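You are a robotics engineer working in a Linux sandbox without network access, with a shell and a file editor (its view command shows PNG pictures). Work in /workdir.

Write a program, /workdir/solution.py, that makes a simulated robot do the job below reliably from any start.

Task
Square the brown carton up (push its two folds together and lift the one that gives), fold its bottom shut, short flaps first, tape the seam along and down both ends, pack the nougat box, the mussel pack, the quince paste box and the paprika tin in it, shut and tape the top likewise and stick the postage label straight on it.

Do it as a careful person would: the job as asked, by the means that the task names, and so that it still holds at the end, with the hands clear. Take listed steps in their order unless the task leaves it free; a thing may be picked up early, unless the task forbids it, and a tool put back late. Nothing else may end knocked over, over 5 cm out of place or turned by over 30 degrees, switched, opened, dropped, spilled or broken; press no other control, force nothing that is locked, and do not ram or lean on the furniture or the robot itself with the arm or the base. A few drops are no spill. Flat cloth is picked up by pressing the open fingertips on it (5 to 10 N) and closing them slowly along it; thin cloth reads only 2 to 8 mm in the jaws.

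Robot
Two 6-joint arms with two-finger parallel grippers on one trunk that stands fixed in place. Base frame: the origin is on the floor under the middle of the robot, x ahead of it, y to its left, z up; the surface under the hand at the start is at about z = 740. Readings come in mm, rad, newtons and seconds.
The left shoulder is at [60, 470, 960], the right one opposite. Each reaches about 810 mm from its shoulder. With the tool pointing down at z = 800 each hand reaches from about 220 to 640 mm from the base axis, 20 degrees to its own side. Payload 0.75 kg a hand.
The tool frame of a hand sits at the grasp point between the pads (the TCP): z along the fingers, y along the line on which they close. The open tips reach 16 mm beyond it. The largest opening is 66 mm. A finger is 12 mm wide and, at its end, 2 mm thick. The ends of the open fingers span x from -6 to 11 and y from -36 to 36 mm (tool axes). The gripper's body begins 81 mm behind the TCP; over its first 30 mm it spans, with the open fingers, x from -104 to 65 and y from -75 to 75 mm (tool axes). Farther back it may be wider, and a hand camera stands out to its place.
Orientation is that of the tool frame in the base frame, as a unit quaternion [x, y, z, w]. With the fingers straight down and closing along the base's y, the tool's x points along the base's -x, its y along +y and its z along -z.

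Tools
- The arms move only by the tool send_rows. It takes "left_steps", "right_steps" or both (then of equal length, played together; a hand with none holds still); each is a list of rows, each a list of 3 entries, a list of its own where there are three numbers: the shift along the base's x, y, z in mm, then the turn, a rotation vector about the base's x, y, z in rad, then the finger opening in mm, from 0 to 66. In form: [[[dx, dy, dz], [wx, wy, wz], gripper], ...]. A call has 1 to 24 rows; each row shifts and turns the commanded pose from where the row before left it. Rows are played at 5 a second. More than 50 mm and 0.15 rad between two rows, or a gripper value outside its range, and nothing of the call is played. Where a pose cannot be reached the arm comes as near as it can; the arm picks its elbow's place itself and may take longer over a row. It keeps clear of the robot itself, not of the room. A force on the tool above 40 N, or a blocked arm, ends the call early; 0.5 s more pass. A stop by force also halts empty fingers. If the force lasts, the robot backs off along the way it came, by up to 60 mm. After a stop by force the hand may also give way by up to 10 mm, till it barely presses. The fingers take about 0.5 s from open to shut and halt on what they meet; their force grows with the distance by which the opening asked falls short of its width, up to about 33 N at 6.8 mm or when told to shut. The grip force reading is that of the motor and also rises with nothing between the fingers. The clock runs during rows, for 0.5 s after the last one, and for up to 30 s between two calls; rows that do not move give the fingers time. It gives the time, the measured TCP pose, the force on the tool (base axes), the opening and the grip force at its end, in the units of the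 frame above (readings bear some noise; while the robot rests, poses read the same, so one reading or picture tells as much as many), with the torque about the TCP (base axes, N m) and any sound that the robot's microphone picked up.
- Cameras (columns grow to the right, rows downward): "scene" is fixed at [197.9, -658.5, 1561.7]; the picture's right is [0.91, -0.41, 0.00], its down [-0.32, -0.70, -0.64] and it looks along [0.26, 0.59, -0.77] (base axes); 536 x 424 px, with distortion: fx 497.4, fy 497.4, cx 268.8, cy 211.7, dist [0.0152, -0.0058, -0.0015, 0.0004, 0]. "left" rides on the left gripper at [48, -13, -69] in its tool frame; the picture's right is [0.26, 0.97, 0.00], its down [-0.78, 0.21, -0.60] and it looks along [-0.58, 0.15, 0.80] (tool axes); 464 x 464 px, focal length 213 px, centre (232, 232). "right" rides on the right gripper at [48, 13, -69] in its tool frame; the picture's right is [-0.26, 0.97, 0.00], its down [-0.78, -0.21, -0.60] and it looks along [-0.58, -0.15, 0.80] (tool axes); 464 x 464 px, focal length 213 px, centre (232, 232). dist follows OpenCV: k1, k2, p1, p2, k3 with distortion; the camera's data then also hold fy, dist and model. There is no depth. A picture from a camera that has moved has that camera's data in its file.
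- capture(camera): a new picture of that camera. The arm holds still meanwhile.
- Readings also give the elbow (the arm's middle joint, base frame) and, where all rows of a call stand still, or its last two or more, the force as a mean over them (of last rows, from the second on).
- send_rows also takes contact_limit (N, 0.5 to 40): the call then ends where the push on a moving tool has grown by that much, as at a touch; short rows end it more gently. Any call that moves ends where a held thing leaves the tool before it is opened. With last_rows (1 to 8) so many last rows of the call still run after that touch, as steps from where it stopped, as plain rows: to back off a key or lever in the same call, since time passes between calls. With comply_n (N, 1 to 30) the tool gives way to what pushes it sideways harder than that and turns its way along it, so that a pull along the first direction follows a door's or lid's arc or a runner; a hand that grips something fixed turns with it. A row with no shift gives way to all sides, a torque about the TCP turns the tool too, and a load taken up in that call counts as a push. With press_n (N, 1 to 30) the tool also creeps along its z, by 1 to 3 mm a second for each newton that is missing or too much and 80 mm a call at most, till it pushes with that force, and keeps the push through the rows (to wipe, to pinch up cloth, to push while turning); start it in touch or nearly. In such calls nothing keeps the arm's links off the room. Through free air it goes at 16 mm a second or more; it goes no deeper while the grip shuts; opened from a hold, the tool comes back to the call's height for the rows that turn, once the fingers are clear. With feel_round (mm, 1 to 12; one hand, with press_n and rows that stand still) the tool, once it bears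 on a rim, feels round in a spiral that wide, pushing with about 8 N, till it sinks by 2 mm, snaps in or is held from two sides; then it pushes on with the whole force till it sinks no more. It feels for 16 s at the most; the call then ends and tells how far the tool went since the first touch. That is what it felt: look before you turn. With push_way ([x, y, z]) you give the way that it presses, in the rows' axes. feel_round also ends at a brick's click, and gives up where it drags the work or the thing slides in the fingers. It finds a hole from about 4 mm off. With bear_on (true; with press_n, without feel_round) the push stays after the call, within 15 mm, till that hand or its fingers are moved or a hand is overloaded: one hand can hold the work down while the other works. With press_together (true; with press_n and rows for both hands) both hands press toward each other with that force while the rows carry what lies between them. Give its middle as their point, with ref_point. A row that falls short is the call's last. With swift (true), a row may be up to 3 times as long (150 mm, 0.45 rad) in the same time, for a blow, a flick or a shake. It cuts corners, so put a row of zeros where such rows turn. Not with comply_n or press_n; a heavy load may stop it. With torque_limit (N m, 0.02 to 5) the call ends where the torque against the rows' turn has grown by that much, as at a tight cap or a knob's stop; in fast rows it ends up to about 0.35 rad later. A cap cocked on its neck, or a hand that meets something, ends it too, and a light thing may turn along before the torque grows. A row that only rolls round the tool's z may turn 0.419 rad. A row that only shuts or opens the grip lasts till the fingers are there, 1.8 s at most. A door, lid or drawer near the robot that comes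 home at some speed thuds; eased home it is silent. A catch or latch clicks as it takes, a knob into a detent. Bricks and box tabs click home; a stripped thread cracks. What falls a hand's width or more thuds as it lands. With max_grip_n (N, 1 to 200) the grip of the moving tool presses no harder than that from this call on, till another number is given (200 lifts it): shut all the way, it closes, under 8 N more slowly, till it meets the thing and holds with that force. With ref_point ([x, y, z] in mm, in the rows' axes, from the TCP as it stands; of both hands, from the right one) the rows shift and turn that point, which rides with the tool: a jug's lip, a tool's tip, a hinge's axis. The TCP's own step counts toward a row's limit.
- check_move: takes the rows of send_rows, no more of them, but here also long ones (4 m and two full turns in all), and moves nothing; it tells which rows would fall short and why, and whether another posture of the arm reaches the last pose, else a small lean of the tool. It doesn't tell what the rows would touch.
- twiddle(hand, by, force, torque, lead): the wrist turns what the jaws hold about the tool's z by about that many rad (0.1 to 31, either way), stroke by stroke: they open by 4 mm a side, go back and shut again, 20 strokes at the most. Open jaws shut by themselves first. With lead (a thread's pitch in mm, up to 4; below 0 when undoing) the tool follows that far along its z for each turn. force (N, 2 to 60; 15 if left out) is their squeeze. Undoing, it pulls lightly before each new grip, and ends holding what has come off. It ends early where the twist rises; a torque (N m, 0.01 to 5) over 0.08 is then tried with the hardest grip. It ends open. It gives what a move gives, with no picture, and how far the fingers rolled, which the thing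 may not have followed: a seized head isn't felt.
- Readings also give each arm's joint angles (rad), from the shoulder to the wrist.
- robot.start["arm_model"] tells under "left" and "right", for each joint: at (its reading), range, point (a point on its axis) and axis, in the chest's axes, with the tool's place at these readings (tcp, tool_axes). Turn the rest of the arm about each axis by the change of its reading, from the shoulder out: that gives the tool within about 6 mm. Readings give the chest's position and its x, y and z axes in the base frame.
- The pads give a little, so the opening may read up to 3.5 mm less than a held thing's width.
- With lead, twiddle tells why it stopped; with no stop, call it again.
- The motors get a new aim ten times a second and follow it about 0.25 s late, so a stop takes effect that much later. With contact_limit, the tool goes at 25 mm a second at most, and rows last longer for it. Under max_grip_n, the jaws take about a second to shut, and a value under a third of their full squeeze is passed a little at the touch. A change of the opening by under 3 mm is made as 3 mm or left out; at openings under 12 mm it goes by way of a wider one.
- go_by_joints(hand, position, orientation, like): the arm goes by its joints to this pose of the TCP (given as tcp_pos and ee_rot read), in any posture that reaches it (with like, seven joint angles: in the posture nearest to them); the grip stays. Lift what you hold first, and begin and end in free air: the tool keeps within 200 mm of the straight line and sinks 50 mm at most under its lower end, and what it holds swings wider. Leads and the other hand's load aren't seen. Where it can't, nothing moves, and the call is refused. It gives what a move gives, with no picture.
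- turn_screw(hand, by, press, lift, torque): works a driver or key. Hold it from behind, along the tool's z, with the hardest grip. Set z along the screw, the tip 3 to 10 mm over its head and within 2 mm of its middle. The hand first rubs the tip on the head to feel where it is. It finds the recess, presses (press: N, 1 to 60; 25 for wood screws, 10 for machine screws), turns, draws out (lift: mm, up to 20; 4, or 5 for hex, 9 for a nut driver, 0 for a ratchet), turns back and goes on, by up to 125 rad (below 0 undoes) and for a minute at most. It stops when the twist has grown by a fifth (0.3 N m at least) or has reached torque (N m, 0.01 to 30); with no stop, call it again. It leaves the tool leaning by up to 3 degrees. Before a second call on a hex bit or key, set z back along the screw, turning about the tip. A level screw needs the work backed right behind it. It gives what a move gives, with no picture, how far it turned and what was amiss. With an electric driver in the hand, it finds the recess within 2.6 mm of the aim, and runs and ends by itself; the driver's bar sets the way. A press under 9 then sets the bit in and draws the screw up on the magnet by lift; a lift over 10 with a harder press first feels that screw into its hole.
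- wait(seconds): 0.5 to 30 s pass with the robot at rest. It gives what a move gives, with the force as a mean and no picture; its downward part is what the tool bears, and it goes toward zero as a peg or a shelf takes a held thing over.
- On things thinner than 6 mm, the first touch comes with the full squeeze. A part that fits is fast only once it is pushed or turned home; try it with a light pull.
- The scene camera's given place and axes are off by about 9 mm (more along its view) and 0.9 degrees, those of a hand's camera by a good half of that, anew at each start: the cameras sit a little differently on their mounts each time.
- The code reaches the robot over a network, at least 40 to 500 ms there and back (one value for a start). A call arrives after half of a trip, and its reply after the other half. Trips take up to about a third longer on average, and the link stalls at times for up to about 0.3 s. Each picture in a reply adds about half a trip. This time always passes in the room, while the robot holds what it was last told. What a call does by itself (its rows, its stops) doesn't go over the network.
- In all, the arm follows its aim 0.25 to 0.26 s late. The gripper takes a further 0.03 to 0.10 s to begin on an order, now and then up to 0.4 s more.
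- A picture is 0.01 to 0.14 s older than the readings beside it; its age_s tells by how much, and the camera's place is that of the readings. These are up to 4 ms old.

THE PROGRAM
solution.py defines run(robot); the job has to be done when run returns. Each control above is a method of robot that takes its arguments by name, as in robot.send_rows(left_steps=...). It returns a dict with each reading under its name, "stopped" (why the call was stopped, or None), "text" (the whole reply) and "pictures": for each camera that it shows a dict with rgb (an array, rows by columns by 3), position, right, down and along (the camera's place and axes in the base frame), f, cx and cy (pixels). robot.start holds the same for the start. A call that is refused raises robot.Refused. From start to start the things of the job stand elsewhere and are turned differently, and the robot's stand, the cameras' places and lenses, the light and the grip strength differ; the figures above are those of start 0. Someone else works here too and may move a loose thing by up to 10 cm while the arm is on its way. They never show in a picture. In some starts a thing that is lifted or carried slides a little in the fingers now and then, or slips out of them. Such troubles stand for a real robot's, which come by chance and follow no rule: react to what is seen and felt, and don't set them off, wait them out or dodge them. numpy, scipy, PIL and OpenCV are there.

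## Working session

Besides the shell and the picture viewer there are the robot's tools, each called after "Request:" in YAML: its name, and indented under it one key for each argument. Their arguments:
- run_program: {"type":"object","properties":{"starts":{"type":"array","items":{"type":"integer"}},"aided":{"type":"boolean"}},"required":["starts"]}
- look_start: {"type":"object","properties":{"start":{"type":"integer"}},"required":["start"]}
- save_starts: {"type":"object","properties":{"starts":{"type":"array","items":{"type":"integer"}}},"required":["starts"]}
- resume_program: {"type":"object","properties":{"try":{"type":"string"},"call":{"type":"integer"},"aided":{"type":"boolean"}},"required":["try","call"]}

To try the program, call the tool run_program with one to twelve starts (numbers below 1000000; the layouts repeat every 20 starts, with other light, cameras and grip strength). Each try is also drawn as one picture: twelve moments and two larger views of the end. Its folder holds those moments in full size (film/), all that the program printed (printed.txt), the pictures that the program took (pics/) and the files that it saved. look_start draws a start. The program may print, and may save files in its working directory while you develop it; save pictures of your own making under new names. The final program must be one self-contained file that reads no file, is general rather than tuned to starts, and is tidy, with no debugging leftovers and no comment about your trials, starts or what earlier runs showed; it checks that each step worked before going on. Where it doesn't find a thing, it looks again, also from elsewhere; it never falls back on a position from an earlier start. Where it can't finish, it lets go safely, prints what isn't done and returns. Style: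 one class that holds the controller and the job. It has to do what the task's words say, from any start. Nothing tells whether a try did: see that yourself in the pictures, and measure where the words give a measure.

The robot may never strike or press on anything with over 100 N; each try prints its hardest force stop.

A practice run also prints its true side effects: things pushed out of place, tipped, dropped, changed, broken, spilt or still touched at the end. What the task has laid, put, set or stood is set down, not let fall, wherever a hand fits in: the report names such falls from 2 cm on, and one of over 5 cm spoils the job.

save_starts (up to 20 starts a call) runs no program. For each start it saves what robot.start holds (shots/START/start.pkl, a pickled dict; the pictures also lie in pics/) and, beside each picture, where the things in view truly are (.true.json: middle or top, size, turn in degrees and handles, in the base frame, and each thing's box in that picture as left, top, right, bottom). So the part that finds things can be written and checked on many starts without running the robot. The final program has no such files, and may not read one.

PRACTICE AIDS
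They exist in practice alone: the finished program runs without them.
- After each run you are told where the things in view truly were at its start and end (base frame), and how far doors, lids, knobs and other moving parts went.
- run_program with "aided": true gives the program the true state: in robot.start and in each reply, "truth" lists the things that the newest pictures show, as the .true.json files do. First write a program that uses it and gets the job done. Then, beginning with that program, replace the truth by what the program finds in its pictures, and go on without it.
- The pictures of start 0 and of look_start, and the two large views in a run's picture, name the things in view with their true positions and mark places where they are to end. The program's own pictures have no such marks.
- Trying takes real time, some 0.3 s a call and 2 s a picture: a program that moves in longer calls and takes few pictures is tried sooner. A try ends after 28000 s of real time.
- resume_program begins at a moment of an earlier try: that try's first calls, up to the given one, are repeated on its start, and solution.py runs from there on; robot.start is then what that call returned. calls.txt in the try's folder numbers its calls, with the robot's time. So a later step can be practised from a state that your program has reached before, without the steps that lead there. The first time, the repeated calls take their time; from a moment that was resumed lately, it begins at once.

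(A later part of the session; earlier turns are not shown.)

```bash
cd /workdir; ls; cat x_roll.py; echo ------; cat runs/097_start104/log.txt | cut -c1-260; ls runs/097_start104/pics | tail -20
```

```text
__pycache__
build.py
ck1.py
ck2.py
ckl.py
core.py
crop.py
dev.py
dry.py
dryall.sh
e1.py
ed.py
fl.py
fl2.py
fl3.py
ft.py
fv.py
last.sh
lg.sh
mem.py
mkmap.py
mont.py
old
pics
q.py
runs
shots
solution.py
src
start0
stub_dev.py
sv.py
t5.py
t6.py
t7.py
t8.py
t9.py
topview.py
tv.py
v
vt.py
x_roll.py
x_tape.py
exec(open('/workdir/dev.py').read())
def run(robot):
    d=Dev(robot); d.verbose=False
    try:
        start, strokes = d.carton, d.plan_turn(d.carton)
        across, last = start.rot[:, 2] * np.sign(start.rot[1, 2]), len(strokes[0].pos) - 1
        d.set_about(*strokes); d.trace(strokes, [1]); d.settle(*SIDE); d.trace(strokes, [2], 5)
        d.press({hand: 18 * SIDE[hand] * across for hand in SIDE})
        for s in strokes: s.pos += across * ((d.pose(s.hand)[0] - d.goal(s.hand)[0]) @ across)
        d.trace(strokes,range(3,last-4),12); d.strokes=strokes; d.ck('150')
        for j in (last-4,last-3):
            W={s.hand:list(zip(*between((s.pos[j-1],s.rot[j-1]),(s.pos[j],s.rot[j]),6))) for s in strokes}
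            for i in range(6):
                try: d.glide({h:[W[h][i]] for h in W})
                except RuntimeError as e: say('stop',e)
                say(j,i,'F',I(d.now['right_force']),'M',d.now['right_moment'],'q',d.reading('right'),'dq',I(1000*(d.reading('right')-d.aim['right'])),'e',I(d.pose('right')[0]-d.goal('right')[0]))
                if i%2: d.state(); d.call('capture',camera='left')
    except Exception: say(traceback.format_exc())
------
loaded /workdir/runs/096_start104/ck_538.10.pkl
   [281] fit 0.32 c 354 -140 859 yaw -22.1 up -0 -100 -0 th 90 fl 90 90 90 90 | 0 0 0 0 (lrs, 0 s)
         true    c 355 -142 859 yaw -21.5 up -0 -100 0 th 87 fl 90 90 90 91 | 1 1 0 -1  err -1 2 0 -0.5
CK 150 call 289 t 570
14 0 F 3 -12 -9 M [0.17, 0.1, 0.09] q [ 0.25  0.25  2.44  1.67  0.95 -2.08] dq -1 2 -11 -8 1 9 e 3 1 1
14 1 F 4 -12 -8 M [0.07, 0.1, 0.3] q [ 0.26  0.24  2.45  1.68  0.91 -2.1 ] dq -1 3 -9 -5 3 2 e 2 1 1
      true c 319 -125 792 yaw 159.3 up -0 100 7 th 87 fl 90 90 90 90 | 8 1 0 -1
14 2 F 4 -12 -7 M [0.05, 0.09, 0.31] q [ 0.28  0.23  2.45  1.68  0.86 -2.12] dq -0 1 -8 -4 1 4 e 2 1 1
14 3 F 4 -13 -6 M [0.01, 0.14, 0.31] q [ 0.3   0.22  2.46  1.69  0.82 -2.14] dq -0 1 -8 -4 -1 6 e 2 1 1
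      true c 318 -127 788 yaw 158.9 up 0 100 2 th 87 fl 90 90 90 90 | 7 1 0 -1
14 4 F 4 -14 -6 M [0.09, 0.09, 0.37] q [ 0.32  0.21  2.46  1.68  0.78 -2.16] dq -3 1 -9 -13 3 13 e 2 0 1
14 5 F 3 -14 -6 M [0.03, 0.13, 0.36] q [ 0.34  0.2   2.47  1.7   0.74 -2.19] dq -5 3 -8 -12 3 5 e 2 -0 1
      true c 318 -128 787 yaw 158.4 up -0 100 -0 th 87 fl 90 90 90 90 | 4 1 0 -1
15 0 F 3 -15 -7 M [0.04, 0.06, 0.35] q [ 0.36  0.2   2.48  1.75  0.7  -2.27] dq -4 3 -6 -6 3 -4 e 2 -0 0
15 1 F -2 -22 4 M [0.21, 0.36, 0.57] q [ 0.37  0.19  2.49  1.8   0.67 -2.32] dq -11 -8 -8 -18 13 9 e 3 -0 5
      true c 319 -128 787 yaw 158.5 up 0 100 -0 th 87 fl 90 90 90 90 | 2 1 0 -1
15 2 F -9 -29 21 M [0.58, 0.81, 0.76] q [ 0.39  0.18  2.51  1.88  0.65 -2.39] dq -12 -15 -7 -5 22 21 e 5 2 9
  [307] STOPPED stopped in row 1 (right hand): the force on the tool passed its limit at 55 N (the readings are from after the stop); the commanded pose is 
stop stopped in row 1 (right hand): the force on the tool passed its limit at 55 N (the readings are from after the stop); the commanded pose is now the measured one
15 3 F -3 -2 2 M [-0.01, 0.12, -0.06] q [ 0.41  0.17  2.52  1.93  0.63 -2.43] dq 0 0 0 0 0 0 e 0 0 0
      true c 321 -123 787 yaw 157.8 up 0 100 0 th 87 fl 90 90 90 90 | 2 1 0 -1
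15 4 F 2 0 4 M [0.19, 0.0, 0.14] q [ 0.44  0.21  2.54  2.05  0.58 -2.62] dq -6 8 0 -5 8 -15 e -1 -1 -2
15 5 F 2 1 5 M [0.24, -0.01, 0.12] q [ 0.47  0.22  2.55  2.13  0.55 -2.7 ] dq -5 7 -3 -19 -0 4 e -0 -1 -2
      true c 321 -126 787 yaw 155.5 up 0 100 0 th 87 fl 90 90 90 90 | 2 1 0 -1
338_scene.json
338_scene.png
339_left.json
339_left.png
342_scene.json
342_scene.png
343_left.json
343_left.png
346_scene.json
346_scene.png
347_left.json
347_left.png
350_scene.json
350_scene.png
351_left.json
351_left.png
354_scene.json
354_scene.png
355_left.json
355_left.png
```

```bash
cd /workdir; wc -l src/*.py; cat src/60_shut.py
```

```text
    59 src/00_head.py
   172 src/10_math.py
   115 src/12_vision.py
   131 src/14_match.py
   189 src/15_carton.py
    67 src/16_shapes.py
    80 src/17_fit.py
   360 src/20_motion.py
   246 src/30_eyes.py
   111 src/35_handling.py
   131 src/40_places.py
   192 src/50_square.py
   276 src/60_shut.py
   177 src/70_pack.py
    73 src/80_label.py
    27 src/90_job.py
  2406 total
    # ------------------------------------------------------------------ shutting and taping an end

    def plan_crease(self, carton, index):
        """One finger sweeps a short flap in; then both pinch it against its wall, so that it stays down."""
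        end = upper_end(carton)
        upright, start = flap(carton, end, index, 0), min(carton.flaps[end, index], 50)
        axis = np.cross(upright.way, -upright.out)
        side, skew, late_skew, roll = grid([-15, 0, 15], [-20, 0, 20], [-30, -15, 0, 15, 30], [0, 180])
        path, gaps = [], []

        def add(point, tilt, gap, skew, flank=0):
            rot, normal = spin(axis, tilt) @ astride(upright, skew, roll), spin(axis, tilt) @ upright.out
            across = gap / 2 + 0.37 * flank + 2 * (flank > 0)
            path.append((point + np.outer(side, upright.along) + across * normal - (TIP[2] - flank) * rot[..., 2], rot))
            gaps.append(gap)

        for more, least, above, outside in ((0, -90, 45, 6), (0, -90, 10, 6), (10, 12, -8, 0), (20, 30, -8, 0),
                                            (22, 48, -6, 0), (24, 60, -4, 0)):
            f = flap(carton, end, index, max(start + more, least))
            add(f.hinge + BOARD * f.out + FLAP * f.way + above * Z + outside * upright.out, 42, OPEN, skew, 22)
        for angle, tilt, part, spare in ((75, 28, 0, 30), (90, 10, 0.3, 30), (105, -8, 0.7, 30), (122, -20, 1, 12),
                                         (137, -25, 1, 3), (152 if end == BOTTOM else 148, -25, 1, 0)):
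            f = flap(carton, end, index, angle)
            point = f.hinge + BOARD * f.out + (50 if angle < 100 else 46) * f.way
            gap = ((upright.hinge - point) @ upright.out + BOARD + spare) / np.cos(np.radians(tilt))
            add(point - 3 * Z * (angle < 110), tilt, min(OPEN, gap), skew + part * (late_skew - skew))
        for above, tilt in ((-5, -15), (25, -8), (85, -8)):
            add(upright.hinge - 40 * upright.out + above * Z, tilt, OPEN, late_skew)
        pos, rot = stacked(path)
        stroke = self.choose("right", pos, rot, (np.abs(skew) + np.abs(late_skew)) / 20 + np.abs(side) / 30, 14, -5,
                             opening=55, ignore=(f"carton flap {end}{index}",), touch=("carton wall",))
        return changed(stroke, gaps=gaps, opening=OPEN)

    def knead(self, stroke, mark):
        """Goes on to a waypoint while the fingers close on a flap that slides between them."""
        for _ in range(3):
            try:
                self.trace([stroke], [mark], 8, grips={"right": stroke.gaps[mark]})
                return
            except RuntimeError as stop:
                if "left the tool" not in str(stop):
                    raise

    def crease(self, index):
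        stroke, end = self.plan_crease(self.carton, index), upper_end(self.carton)
        self.set_about(stroke)
        self.trace([stroke], [1])
        self.settle("right")
        self.trace([stroke], range(2, 9), 8)
        for j in (9, 10, 11):
            self.knead(stroke, j)
        self.call("wait", seconds=4)
        self.trace([stroke], [12], 10, grips={"right": OPEN})
        self.trace([stroke], [13, 14])
        before = self.carton
        self.see_carton(changed(folded(before, end, {index: 88}), angle=88.0), loose=[end], shear=10 * (before.flaps[BOTTOM].max() < 60))

    def plan_fold(self, carton):
        """Both hands lay the long flaps down together; the left one then goes on to hold them at the seam."""
        end, (top, ahead, left), strokes = upper_end(carton), lid(carton), []
        for hand, tilts, turns, best in (("left", [45, 52, 60, 68], [0, 15, 30], 60), ("right", [35, 45, 55], [-30, -15, 0], 45)):
            index, inward = long_sides(carton)[hand], heading(SIDE[hand] * left)
            rot, tilt, azimuth, _ = tool_options(tilts, inward + vec(*turns))
            start = min(carton.flaps[end, index], 60)
            pos = [on_flap(flap(carton, end, index, angle), 1, rot) - 4 * Z * (angle == 90)
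                   for angle in np.r_[start - 20, start - 20, np.linspace(start, 90, 10)]]
            pos[0] = pos[0] - 50 * rot[..., 2] + 20 * Z
            if hand == "left":
                pos.append(pos[-1] + 13 * Z)
                pos += [touching(top - 50 * ahead + aside * left + above * Z, Z, rot)
                        for aside, above in ((-18, 11), (-18, 0), (-18, 17), (52, 17), (52, 0), (80, 60))]
            else:
                pos.append(pos[-1] + 90 * Z - 40 * left)
            strokes.append(self.choose(hand, np.stack(pos, 1), rot[:, None], np.abs(tilt - best) / 10 + np.abs(azimuth - inward) / 40,
                                       12, 0, opening=0, ignore=(f"carton flap {end}",), touch=("carton wall",)))
        return strokes

    def fold_and_hold(self):
        """Shuts the long flaps and leaves the left hand bearing on them; gives that hand's stroke."""
        end, (left, right) = upper_end(self.carton), self.plan_fold(self.carton)
        self.set_about(right, left)
        self.trace([left, right], [1], 20)
        self.trace([left, right], range(2, 12), 10, pushes=dict.fromkeys(SIDE, -3 * Z))
        self.press({"right": -16 * Z})
        self.trace([left], [12, 13, 14], 10)
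        self.press({"left": -ANCHOR * Z, "right": np.zeros(3)})
        self.believe(changed(folded(self.carton, end, dict.fromkeys(range(4), 90)), angle=90.0))
        self.trace([right], [12])
        carton = self.see_carton(loose={end} - self.taped, hands=["right"])
        if carton.flaps[end, [FRONT, BACK]].min() < 72:
            raise RuntimeError("the long flaps did not shut")
        self.believe(folded(carton, end, dict.fromkeys(range(4), 90)))
        return left

    def plan_gun(self):
        place = self.things["gun"].place
        aside, veer, nod = grid(np.arange(-8, 9, 2), [-15, 0, 15], [-15, 0, 15])
        path = [(placed(GUN_GRIP, place) + vec(*off),
                 spin(Z, place[3] + aside + part * veer) @ spin(Y, part * nod) @ gun_hold())
                for off, part in (((-10, 0, 100), 1), ((-3, 0, 40), 0), ((0, 0, 0), 0), ((0, 0, 20), 0), ((0, 0, 120), 1))]
        return self.choose("right", *stacked(path), np.abs(aside) / 1.5 + (np.abs(veer) + np.abs(nod)) / 15, least=-20,
                           opening=60, touch=("gun", "board of gun"))

    def take_gun(self):
        self.grasp("gun", self.approach("gun", self.plan_gun), 22, 200, gun_load())
        self.point["right"] = (ROLLER - GUN_GRIP) @ gun_hold()

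    def plan_tape(self, carton):
        marks = [(HALF_LONG + 40, 40, 0), (HALF_LONG + 30, -60, 0), (HALF_LONG + 12, 0, 0), (30, 12, 15), (-10, 12, 28),
                 (-40, 12, 42), (-70, 12, 52), (-HALF_LONG, 12, 61), (-HALF_LONG - 18, -46, 61), (-HALF_LONG - 12, -46, 48),
                 (-HALF_LONG - 35, -40, 40)]
        pos, rot = (np.array([column]) for column in zip(*(gun_pose(carton, *mark) for mark in marks)))
        load, self.load["right"] = self.load["right"], gun_load()
        try:
            return self.choose("right", pos, rot, least=-5, opening=22, ignore=("carton", "gun"))
        finally:
            self.load["right"] = load

    def roll_to(self, *marks, step=8.0, push=None):
        """Moves the gun's roller through marks along the seam, above the lid and of lean; gives what was heard."""
        self.heard = ""
        self.glide({"right": [gun_pose(self.carton, *mark) for mark in marks]}, step,
                   pushes=None if push is None else {"right": -push * Z})
        return self.heard

    def lay_tape(self, holding):
        """Rolls the tape up the far wall, along the seam and down the near wall, and cuts it there.

        The arm and the grip give way, so the roller is led to lie well within the walls.
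        """
        edge, (top, ahead, _) = HALF_LONG, lid(self.carton)
        self.begin(self.plan_tape(self.carton), busy=("left",))
        self.roll_to((edge + 30, -60, 0), step=20)
        self.settle("right")
        self.roll_to((edge + 14, -60, 0), (edge - 15, -50, 0), step=4)
        self.roll_to((edge - 15, 8, 0), (edge - 15, 16, 2))
        for above in (24, 30, 36, 42):
            self.roll_to((edge - 20, above, 4), step=4)
            if (self.tip("right") - top) @ ahead < edge - 15 and self.gap("right") < 22.4:
                break
        self.roll_to((edge - 30, above, 6))
        self.roll_to((edge - 32, 9, 8), step=4, push=6)
        if "rip" in self.roll_to((30, 9, 15), step=12):
            self.taped.add(upper_end(self.carton))
        self.press({"left": np.zeros(3)}, 2)
        self.trace([holding], [15, 16, 17], 12)
        self.press({"left": -ANCHOR * Z}, 3)
        self.roll_to((-10, 9, 28), (-40, 9, 42), (18 - edge, 9, 58), step=12, push=5)
        self.roll_to((-edge, 9, 61), step=5, push=1)
        self.roll_to((-edge - 18, 9, 61), (-edge - 18, 1, 61), step=5, push=0)
        self.roll_to((10 - edge, 1, 61), step=4)
        self.roll_to((10 - edge, -46, 61), (10 - edge, -46, 48), (-edge - 35, -40, 40))
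        self.shift("right", vec(-10, 0, 110))
        self.press({"left": np.zeros(3)}, 2)
        self.trace([holding], [18])

    def tape_cover(self):
        """The shares of the seam's halves and of the tops of the end walls that show tape."""
        top, ahead, left = lid(self.carton)
        shares = []
        for way in (1, -1):
            view = self.peek("right", top + way * HALF_LONG * ahead, heading(way * ahead - 0.7 * left), 40, 200)
            for line in (top + np.outer(way * np.linspace(5, HALF_LONG - 5, 12), ahead),
                         top + way * HALF_LONG * ahead - np.outer(np.linspace(9, 34, 6), Z)):
                pixels = project(view, line + np.outer([-6, 0, 6, -58, 58], left)[:, None])
                known, warmth = sample(view.clear, pixels) > 0.99, sample(view.tone, pixels)[..., 1:].sum(-1)
                card = np.median(warmth[3:][known[3:]]) if known[3:].any() else sum(COLOURS["card"][0][1:])
                shares.append((warmth[:3][known[:3]] > card + 0.09).mean() if known[:3].any() else 1.0)
        return shares

    def seal(self):
        holding = self.fold_and_hold()
        for tries_left in (2, 1, 0):
            try:
                self.take_gun()
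                break
            except RuntimeError:
                if not tries_left or not self.push["left"].any():
                    raise
                self.withdraw("right")
        self.lay_tape(holding)
        self.put_back("right")
        self.see_carton()
        if min(self.tape_cover()) < 0.7:
            raise RuntimeError("the tape does not reach down both ends")
        self.sealed.add(upper_end(self.carton))

    def shut(self, end):
        """Folds an end shut, short flaps first, and tapes it."""
        def begun():
            return self.carton.flaps[end, [FRONT, BACK]].max() > 25

        def whole_plan(carton):
            down = folded(changed(carton, angle=90.0), end, {LEFT: 88, RIGHT: 88})
            self.imagine(down)
            strokes = [self.plan_tape(down), *self.plan_fold(down)]
            if not begun():
                strokes += [self.plan_crease(folded(down, end, {index: 0}), index) for index in (RIGHT, LEFT)]
            shut = folded(down, end, dict.fromkeys(range(4), 90))
            if end == BOTTOM:
                return strokes + self.plan_turn(shut)
            return strokes + [Record(strain=min(self.strain(lambda k: [self.plan_label(k)], shut), 12) / 2)]

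        self.bring(whole_plan, self.carry, (375, -165, -20))
        for _ in range(10):
            flaps = self.carton.flaps[end]
            if self.strain(whole_plan, self.carton) == np.inf:
                self.bring(whole_plan, self.drag if flaps[[FRONT, BACK]].min() > 75 else self.carry, (375, -165, -20))
            elif not begun() and flaps[[RIGHT, LEFT]].min() < 78:
                self.attempt(self.crease, RIGHT if flaps[RIGHT] < 78 else LEFT)
            else:
                self.attempt(self.seal)
            if end in self.sealed:
                return
        raise RuntimeError("the end is not shut and taped")

    # ------------------------------------------------------------------ turning the carton over

    def plan_turn(self, carton):
        """The hands squeeze the long walls; the right one rolls the carton over about the left one's tip."""
        across = carton.rot[:, 2] * np.sign(carton.rot[1, 2])
        ahead, first = np.cross(across, Z), 0 if carton.rot[2, 1] < -0.7 else 90
        ways = [-1, 1] if first == 0 else [np.sign(np.cross(carton.rot[:, 1], Z) @ across)]
        middle = carton.pos + 8 * carton.rot[:, 1]
        marks = [(middle + 60 * Z, 30, first), (middle, 12, first), (middle, 0, first)]
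        for angle in range(first, 181, 15):
            rolled = set_on(turned(carton, spin(across, ways[0] * (angle - first))), self.table + 12)
            height = max((rolled.pos + 8 * rolled.rot[:, 1])[2], self.table + 138 * (angle == 90))
            marks.append((middle * [1, 1, 0] + height * Z, 0, angle))
        low = marks[-1][0] - 13 * Z
        marks += [(low, 0, 180), (low + 8 * Z, 14, 180), (low + 60 * Z, 40, 180)]
        rot, tilt, azimuth, _ = tool_options([35, 45, 55, 65], heading(-across) + vec(-15, 0, 15, 30))
        pos = np.stack([touching(centre + (HALF_WIDE + off) * across, across, rot) for centre, off, _ in marks], 1)
        left = self.choose("left", pos, rot[:, None], np.abs(tilt - 55) / 10 + np.abs(azimuth - heading(-across)) / 30,
                           opening=0, ignore=("carton",))
        early, late, aside, way, roll = grid([15, 25, 35], [25, 35, 45], [-20, 0, 20], ways, [0, 180])
        path = []
        for centre, off, angle in marks:
            tips = spin(across, way * angle) @ ahead
            dip = np.tan(np.radians((early if angle < 90 else late) * abs(np.cos(np.radians(angle)))))
            fingers = across - np.outer(dip, Z) + np.outer(np.tan(np.radians(aside * np.sin(np.radians(angle)))), ahead)
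            rot = frame(fingers - tips * (fingers * tips).sum(-1, keepdims=True), y=tips) @ spin(Z, roll)
            path.append((touching(centre - (HALF_WIDE + off) * across, -across, rot, OPEN), rot))
        pos, rot = stacked(path)
        right = self.choose("right", pos, rot, (early + late + np.abs(aside)) / 20, ignore=("carton",))
        return [left, changed(right, axis=across * way[right.index], angle=180 - first)]

    def roll_over(self):
        start, strokes = self.carton, self.plan_turn(self.carton)
        across, last = start.rot[:, 2] * np.sign(start.rot[1, 2]), len(strokes[0].pos) - 1
        self.set_about(*strokes)
        self.trace(strokes, [1])
        self.settle(*SIDE)
        self.trace(strokes, [2], 5)
        self.press({hand: 18 * SIDE[hand] * across for hand in SIDE})
        for stroke in strokes:
            stroke.pos += across * ((self.pose(stroke.hand)[0] - self.goal(stroke.hand)[0]) @ across)
        for j in range(3, last - 1):
            self.trace(strokes, [j], 12)
            if sum(SIDE[h] * (self.pose(h)[0] - self.goal(h)[0]) @ across for h in SIDE) > 22:
                self.press({hand: np.zeros(3) for hand in SIDE})
                self.glide({h: [(self.goal(h)[0] - 30 * SIDE[h] * across, self.goal(h)[1])] for h in SIDE})
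                raise RuntimeError("the carton slid from the hands")
        self.believe(set_on(turned(start, spin(strokes[1].axis, strokes[1].angle)), self.table))
        self.press({hand: np.zeros(3) for hand in SIDE})
        self.trace(strokes, [last - 1, last])
        self.see_carton(loose=[TOP])

    def turn_over(self):
        for _ in range(5):
            if self.carton.rot[2, 1] > 0.9:
                return
            if self.strain(self.plan_turn, self.carton) == np.inf:
                self.bring(self.plan_turn, self.drag, (375, -165, -10))
            self.attempt(self.roll_over)
        raise RuntimeError("the carton does not stand on its bottom")
```

```bash
cd /workdir; export OMP_NUM_THREADS=1 OPENBLAS_NUM_THREADS=1; ls runs/097_start104/pics | grep png | tr '\n' ' '; cat mont.py; python3 - <<'E'
from PIL import Image
ims=[]
for n in ['346_scene','350_scene','347_left','351_left']:
    im=Image.open(f'runs/097_start104/pics/{n}.png').convert('RGB')
    if 'scene' in n:
        im=im.crop((60,120,360,420)).resize((700,700),Image.LANCZOS)
    else: im=im.resize((700,700),Image.LANCZOS)
    ims.append(im)
M=Image.new('RGB',(1400,1400))
for i,im in enumerate(ims): M.paste(im,((i%2)*700,(i//2)*700))
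M.save('v/a.png')
E
```

```text
321_left.png 322_right.png 323_scene.png 334_scene.png 335_left.png 338_scene.png 339_left.png 342_scene.png 343_left.png 346_scene.png 347_left.png 350_scene.png 351_left.png 354_scene.png 355_left.png import sys, cv2, numpy as np
def mont(files, out, cols=3, scale=1.0, labels=True):
    ims=[]
    for f in files:
        im=cv2.imread(f) if isinstance(f,str) else f
        im=cv2.resize(im,None,fx=scale,fy=scale,interpolation=cv2.INTER_CUBIC if scale>1 else cv2.INTER_AREA)
        if labels and isinstance(f,str):
            cv2.putText(im,'/'.join(f.split('/')[-3:]).replace('/pics',''),(3,14),0,0.45,(0,255,255),1)
        ims.append(im)
    h=max(i.shape[0] for i in ims); w=max(i.shape[1] for i in ims)
    rows=(len(ims)+cols-1)//cols
    M=np.zeros((rows*h,cols*w,3),np.uint8)
    for k,i in enumerate(ims):
        M[k//cols*h:k//cols*h+i.shape[0],k%cols*w:k%cols*w+i.shape[1]]=i
    cv2.imwrite(out,M)
if __name__=='__main__':
    mont(sys.argv[4:],sys.argv[1],int(sys.argv[2]),float(sys.argv[3]))
```

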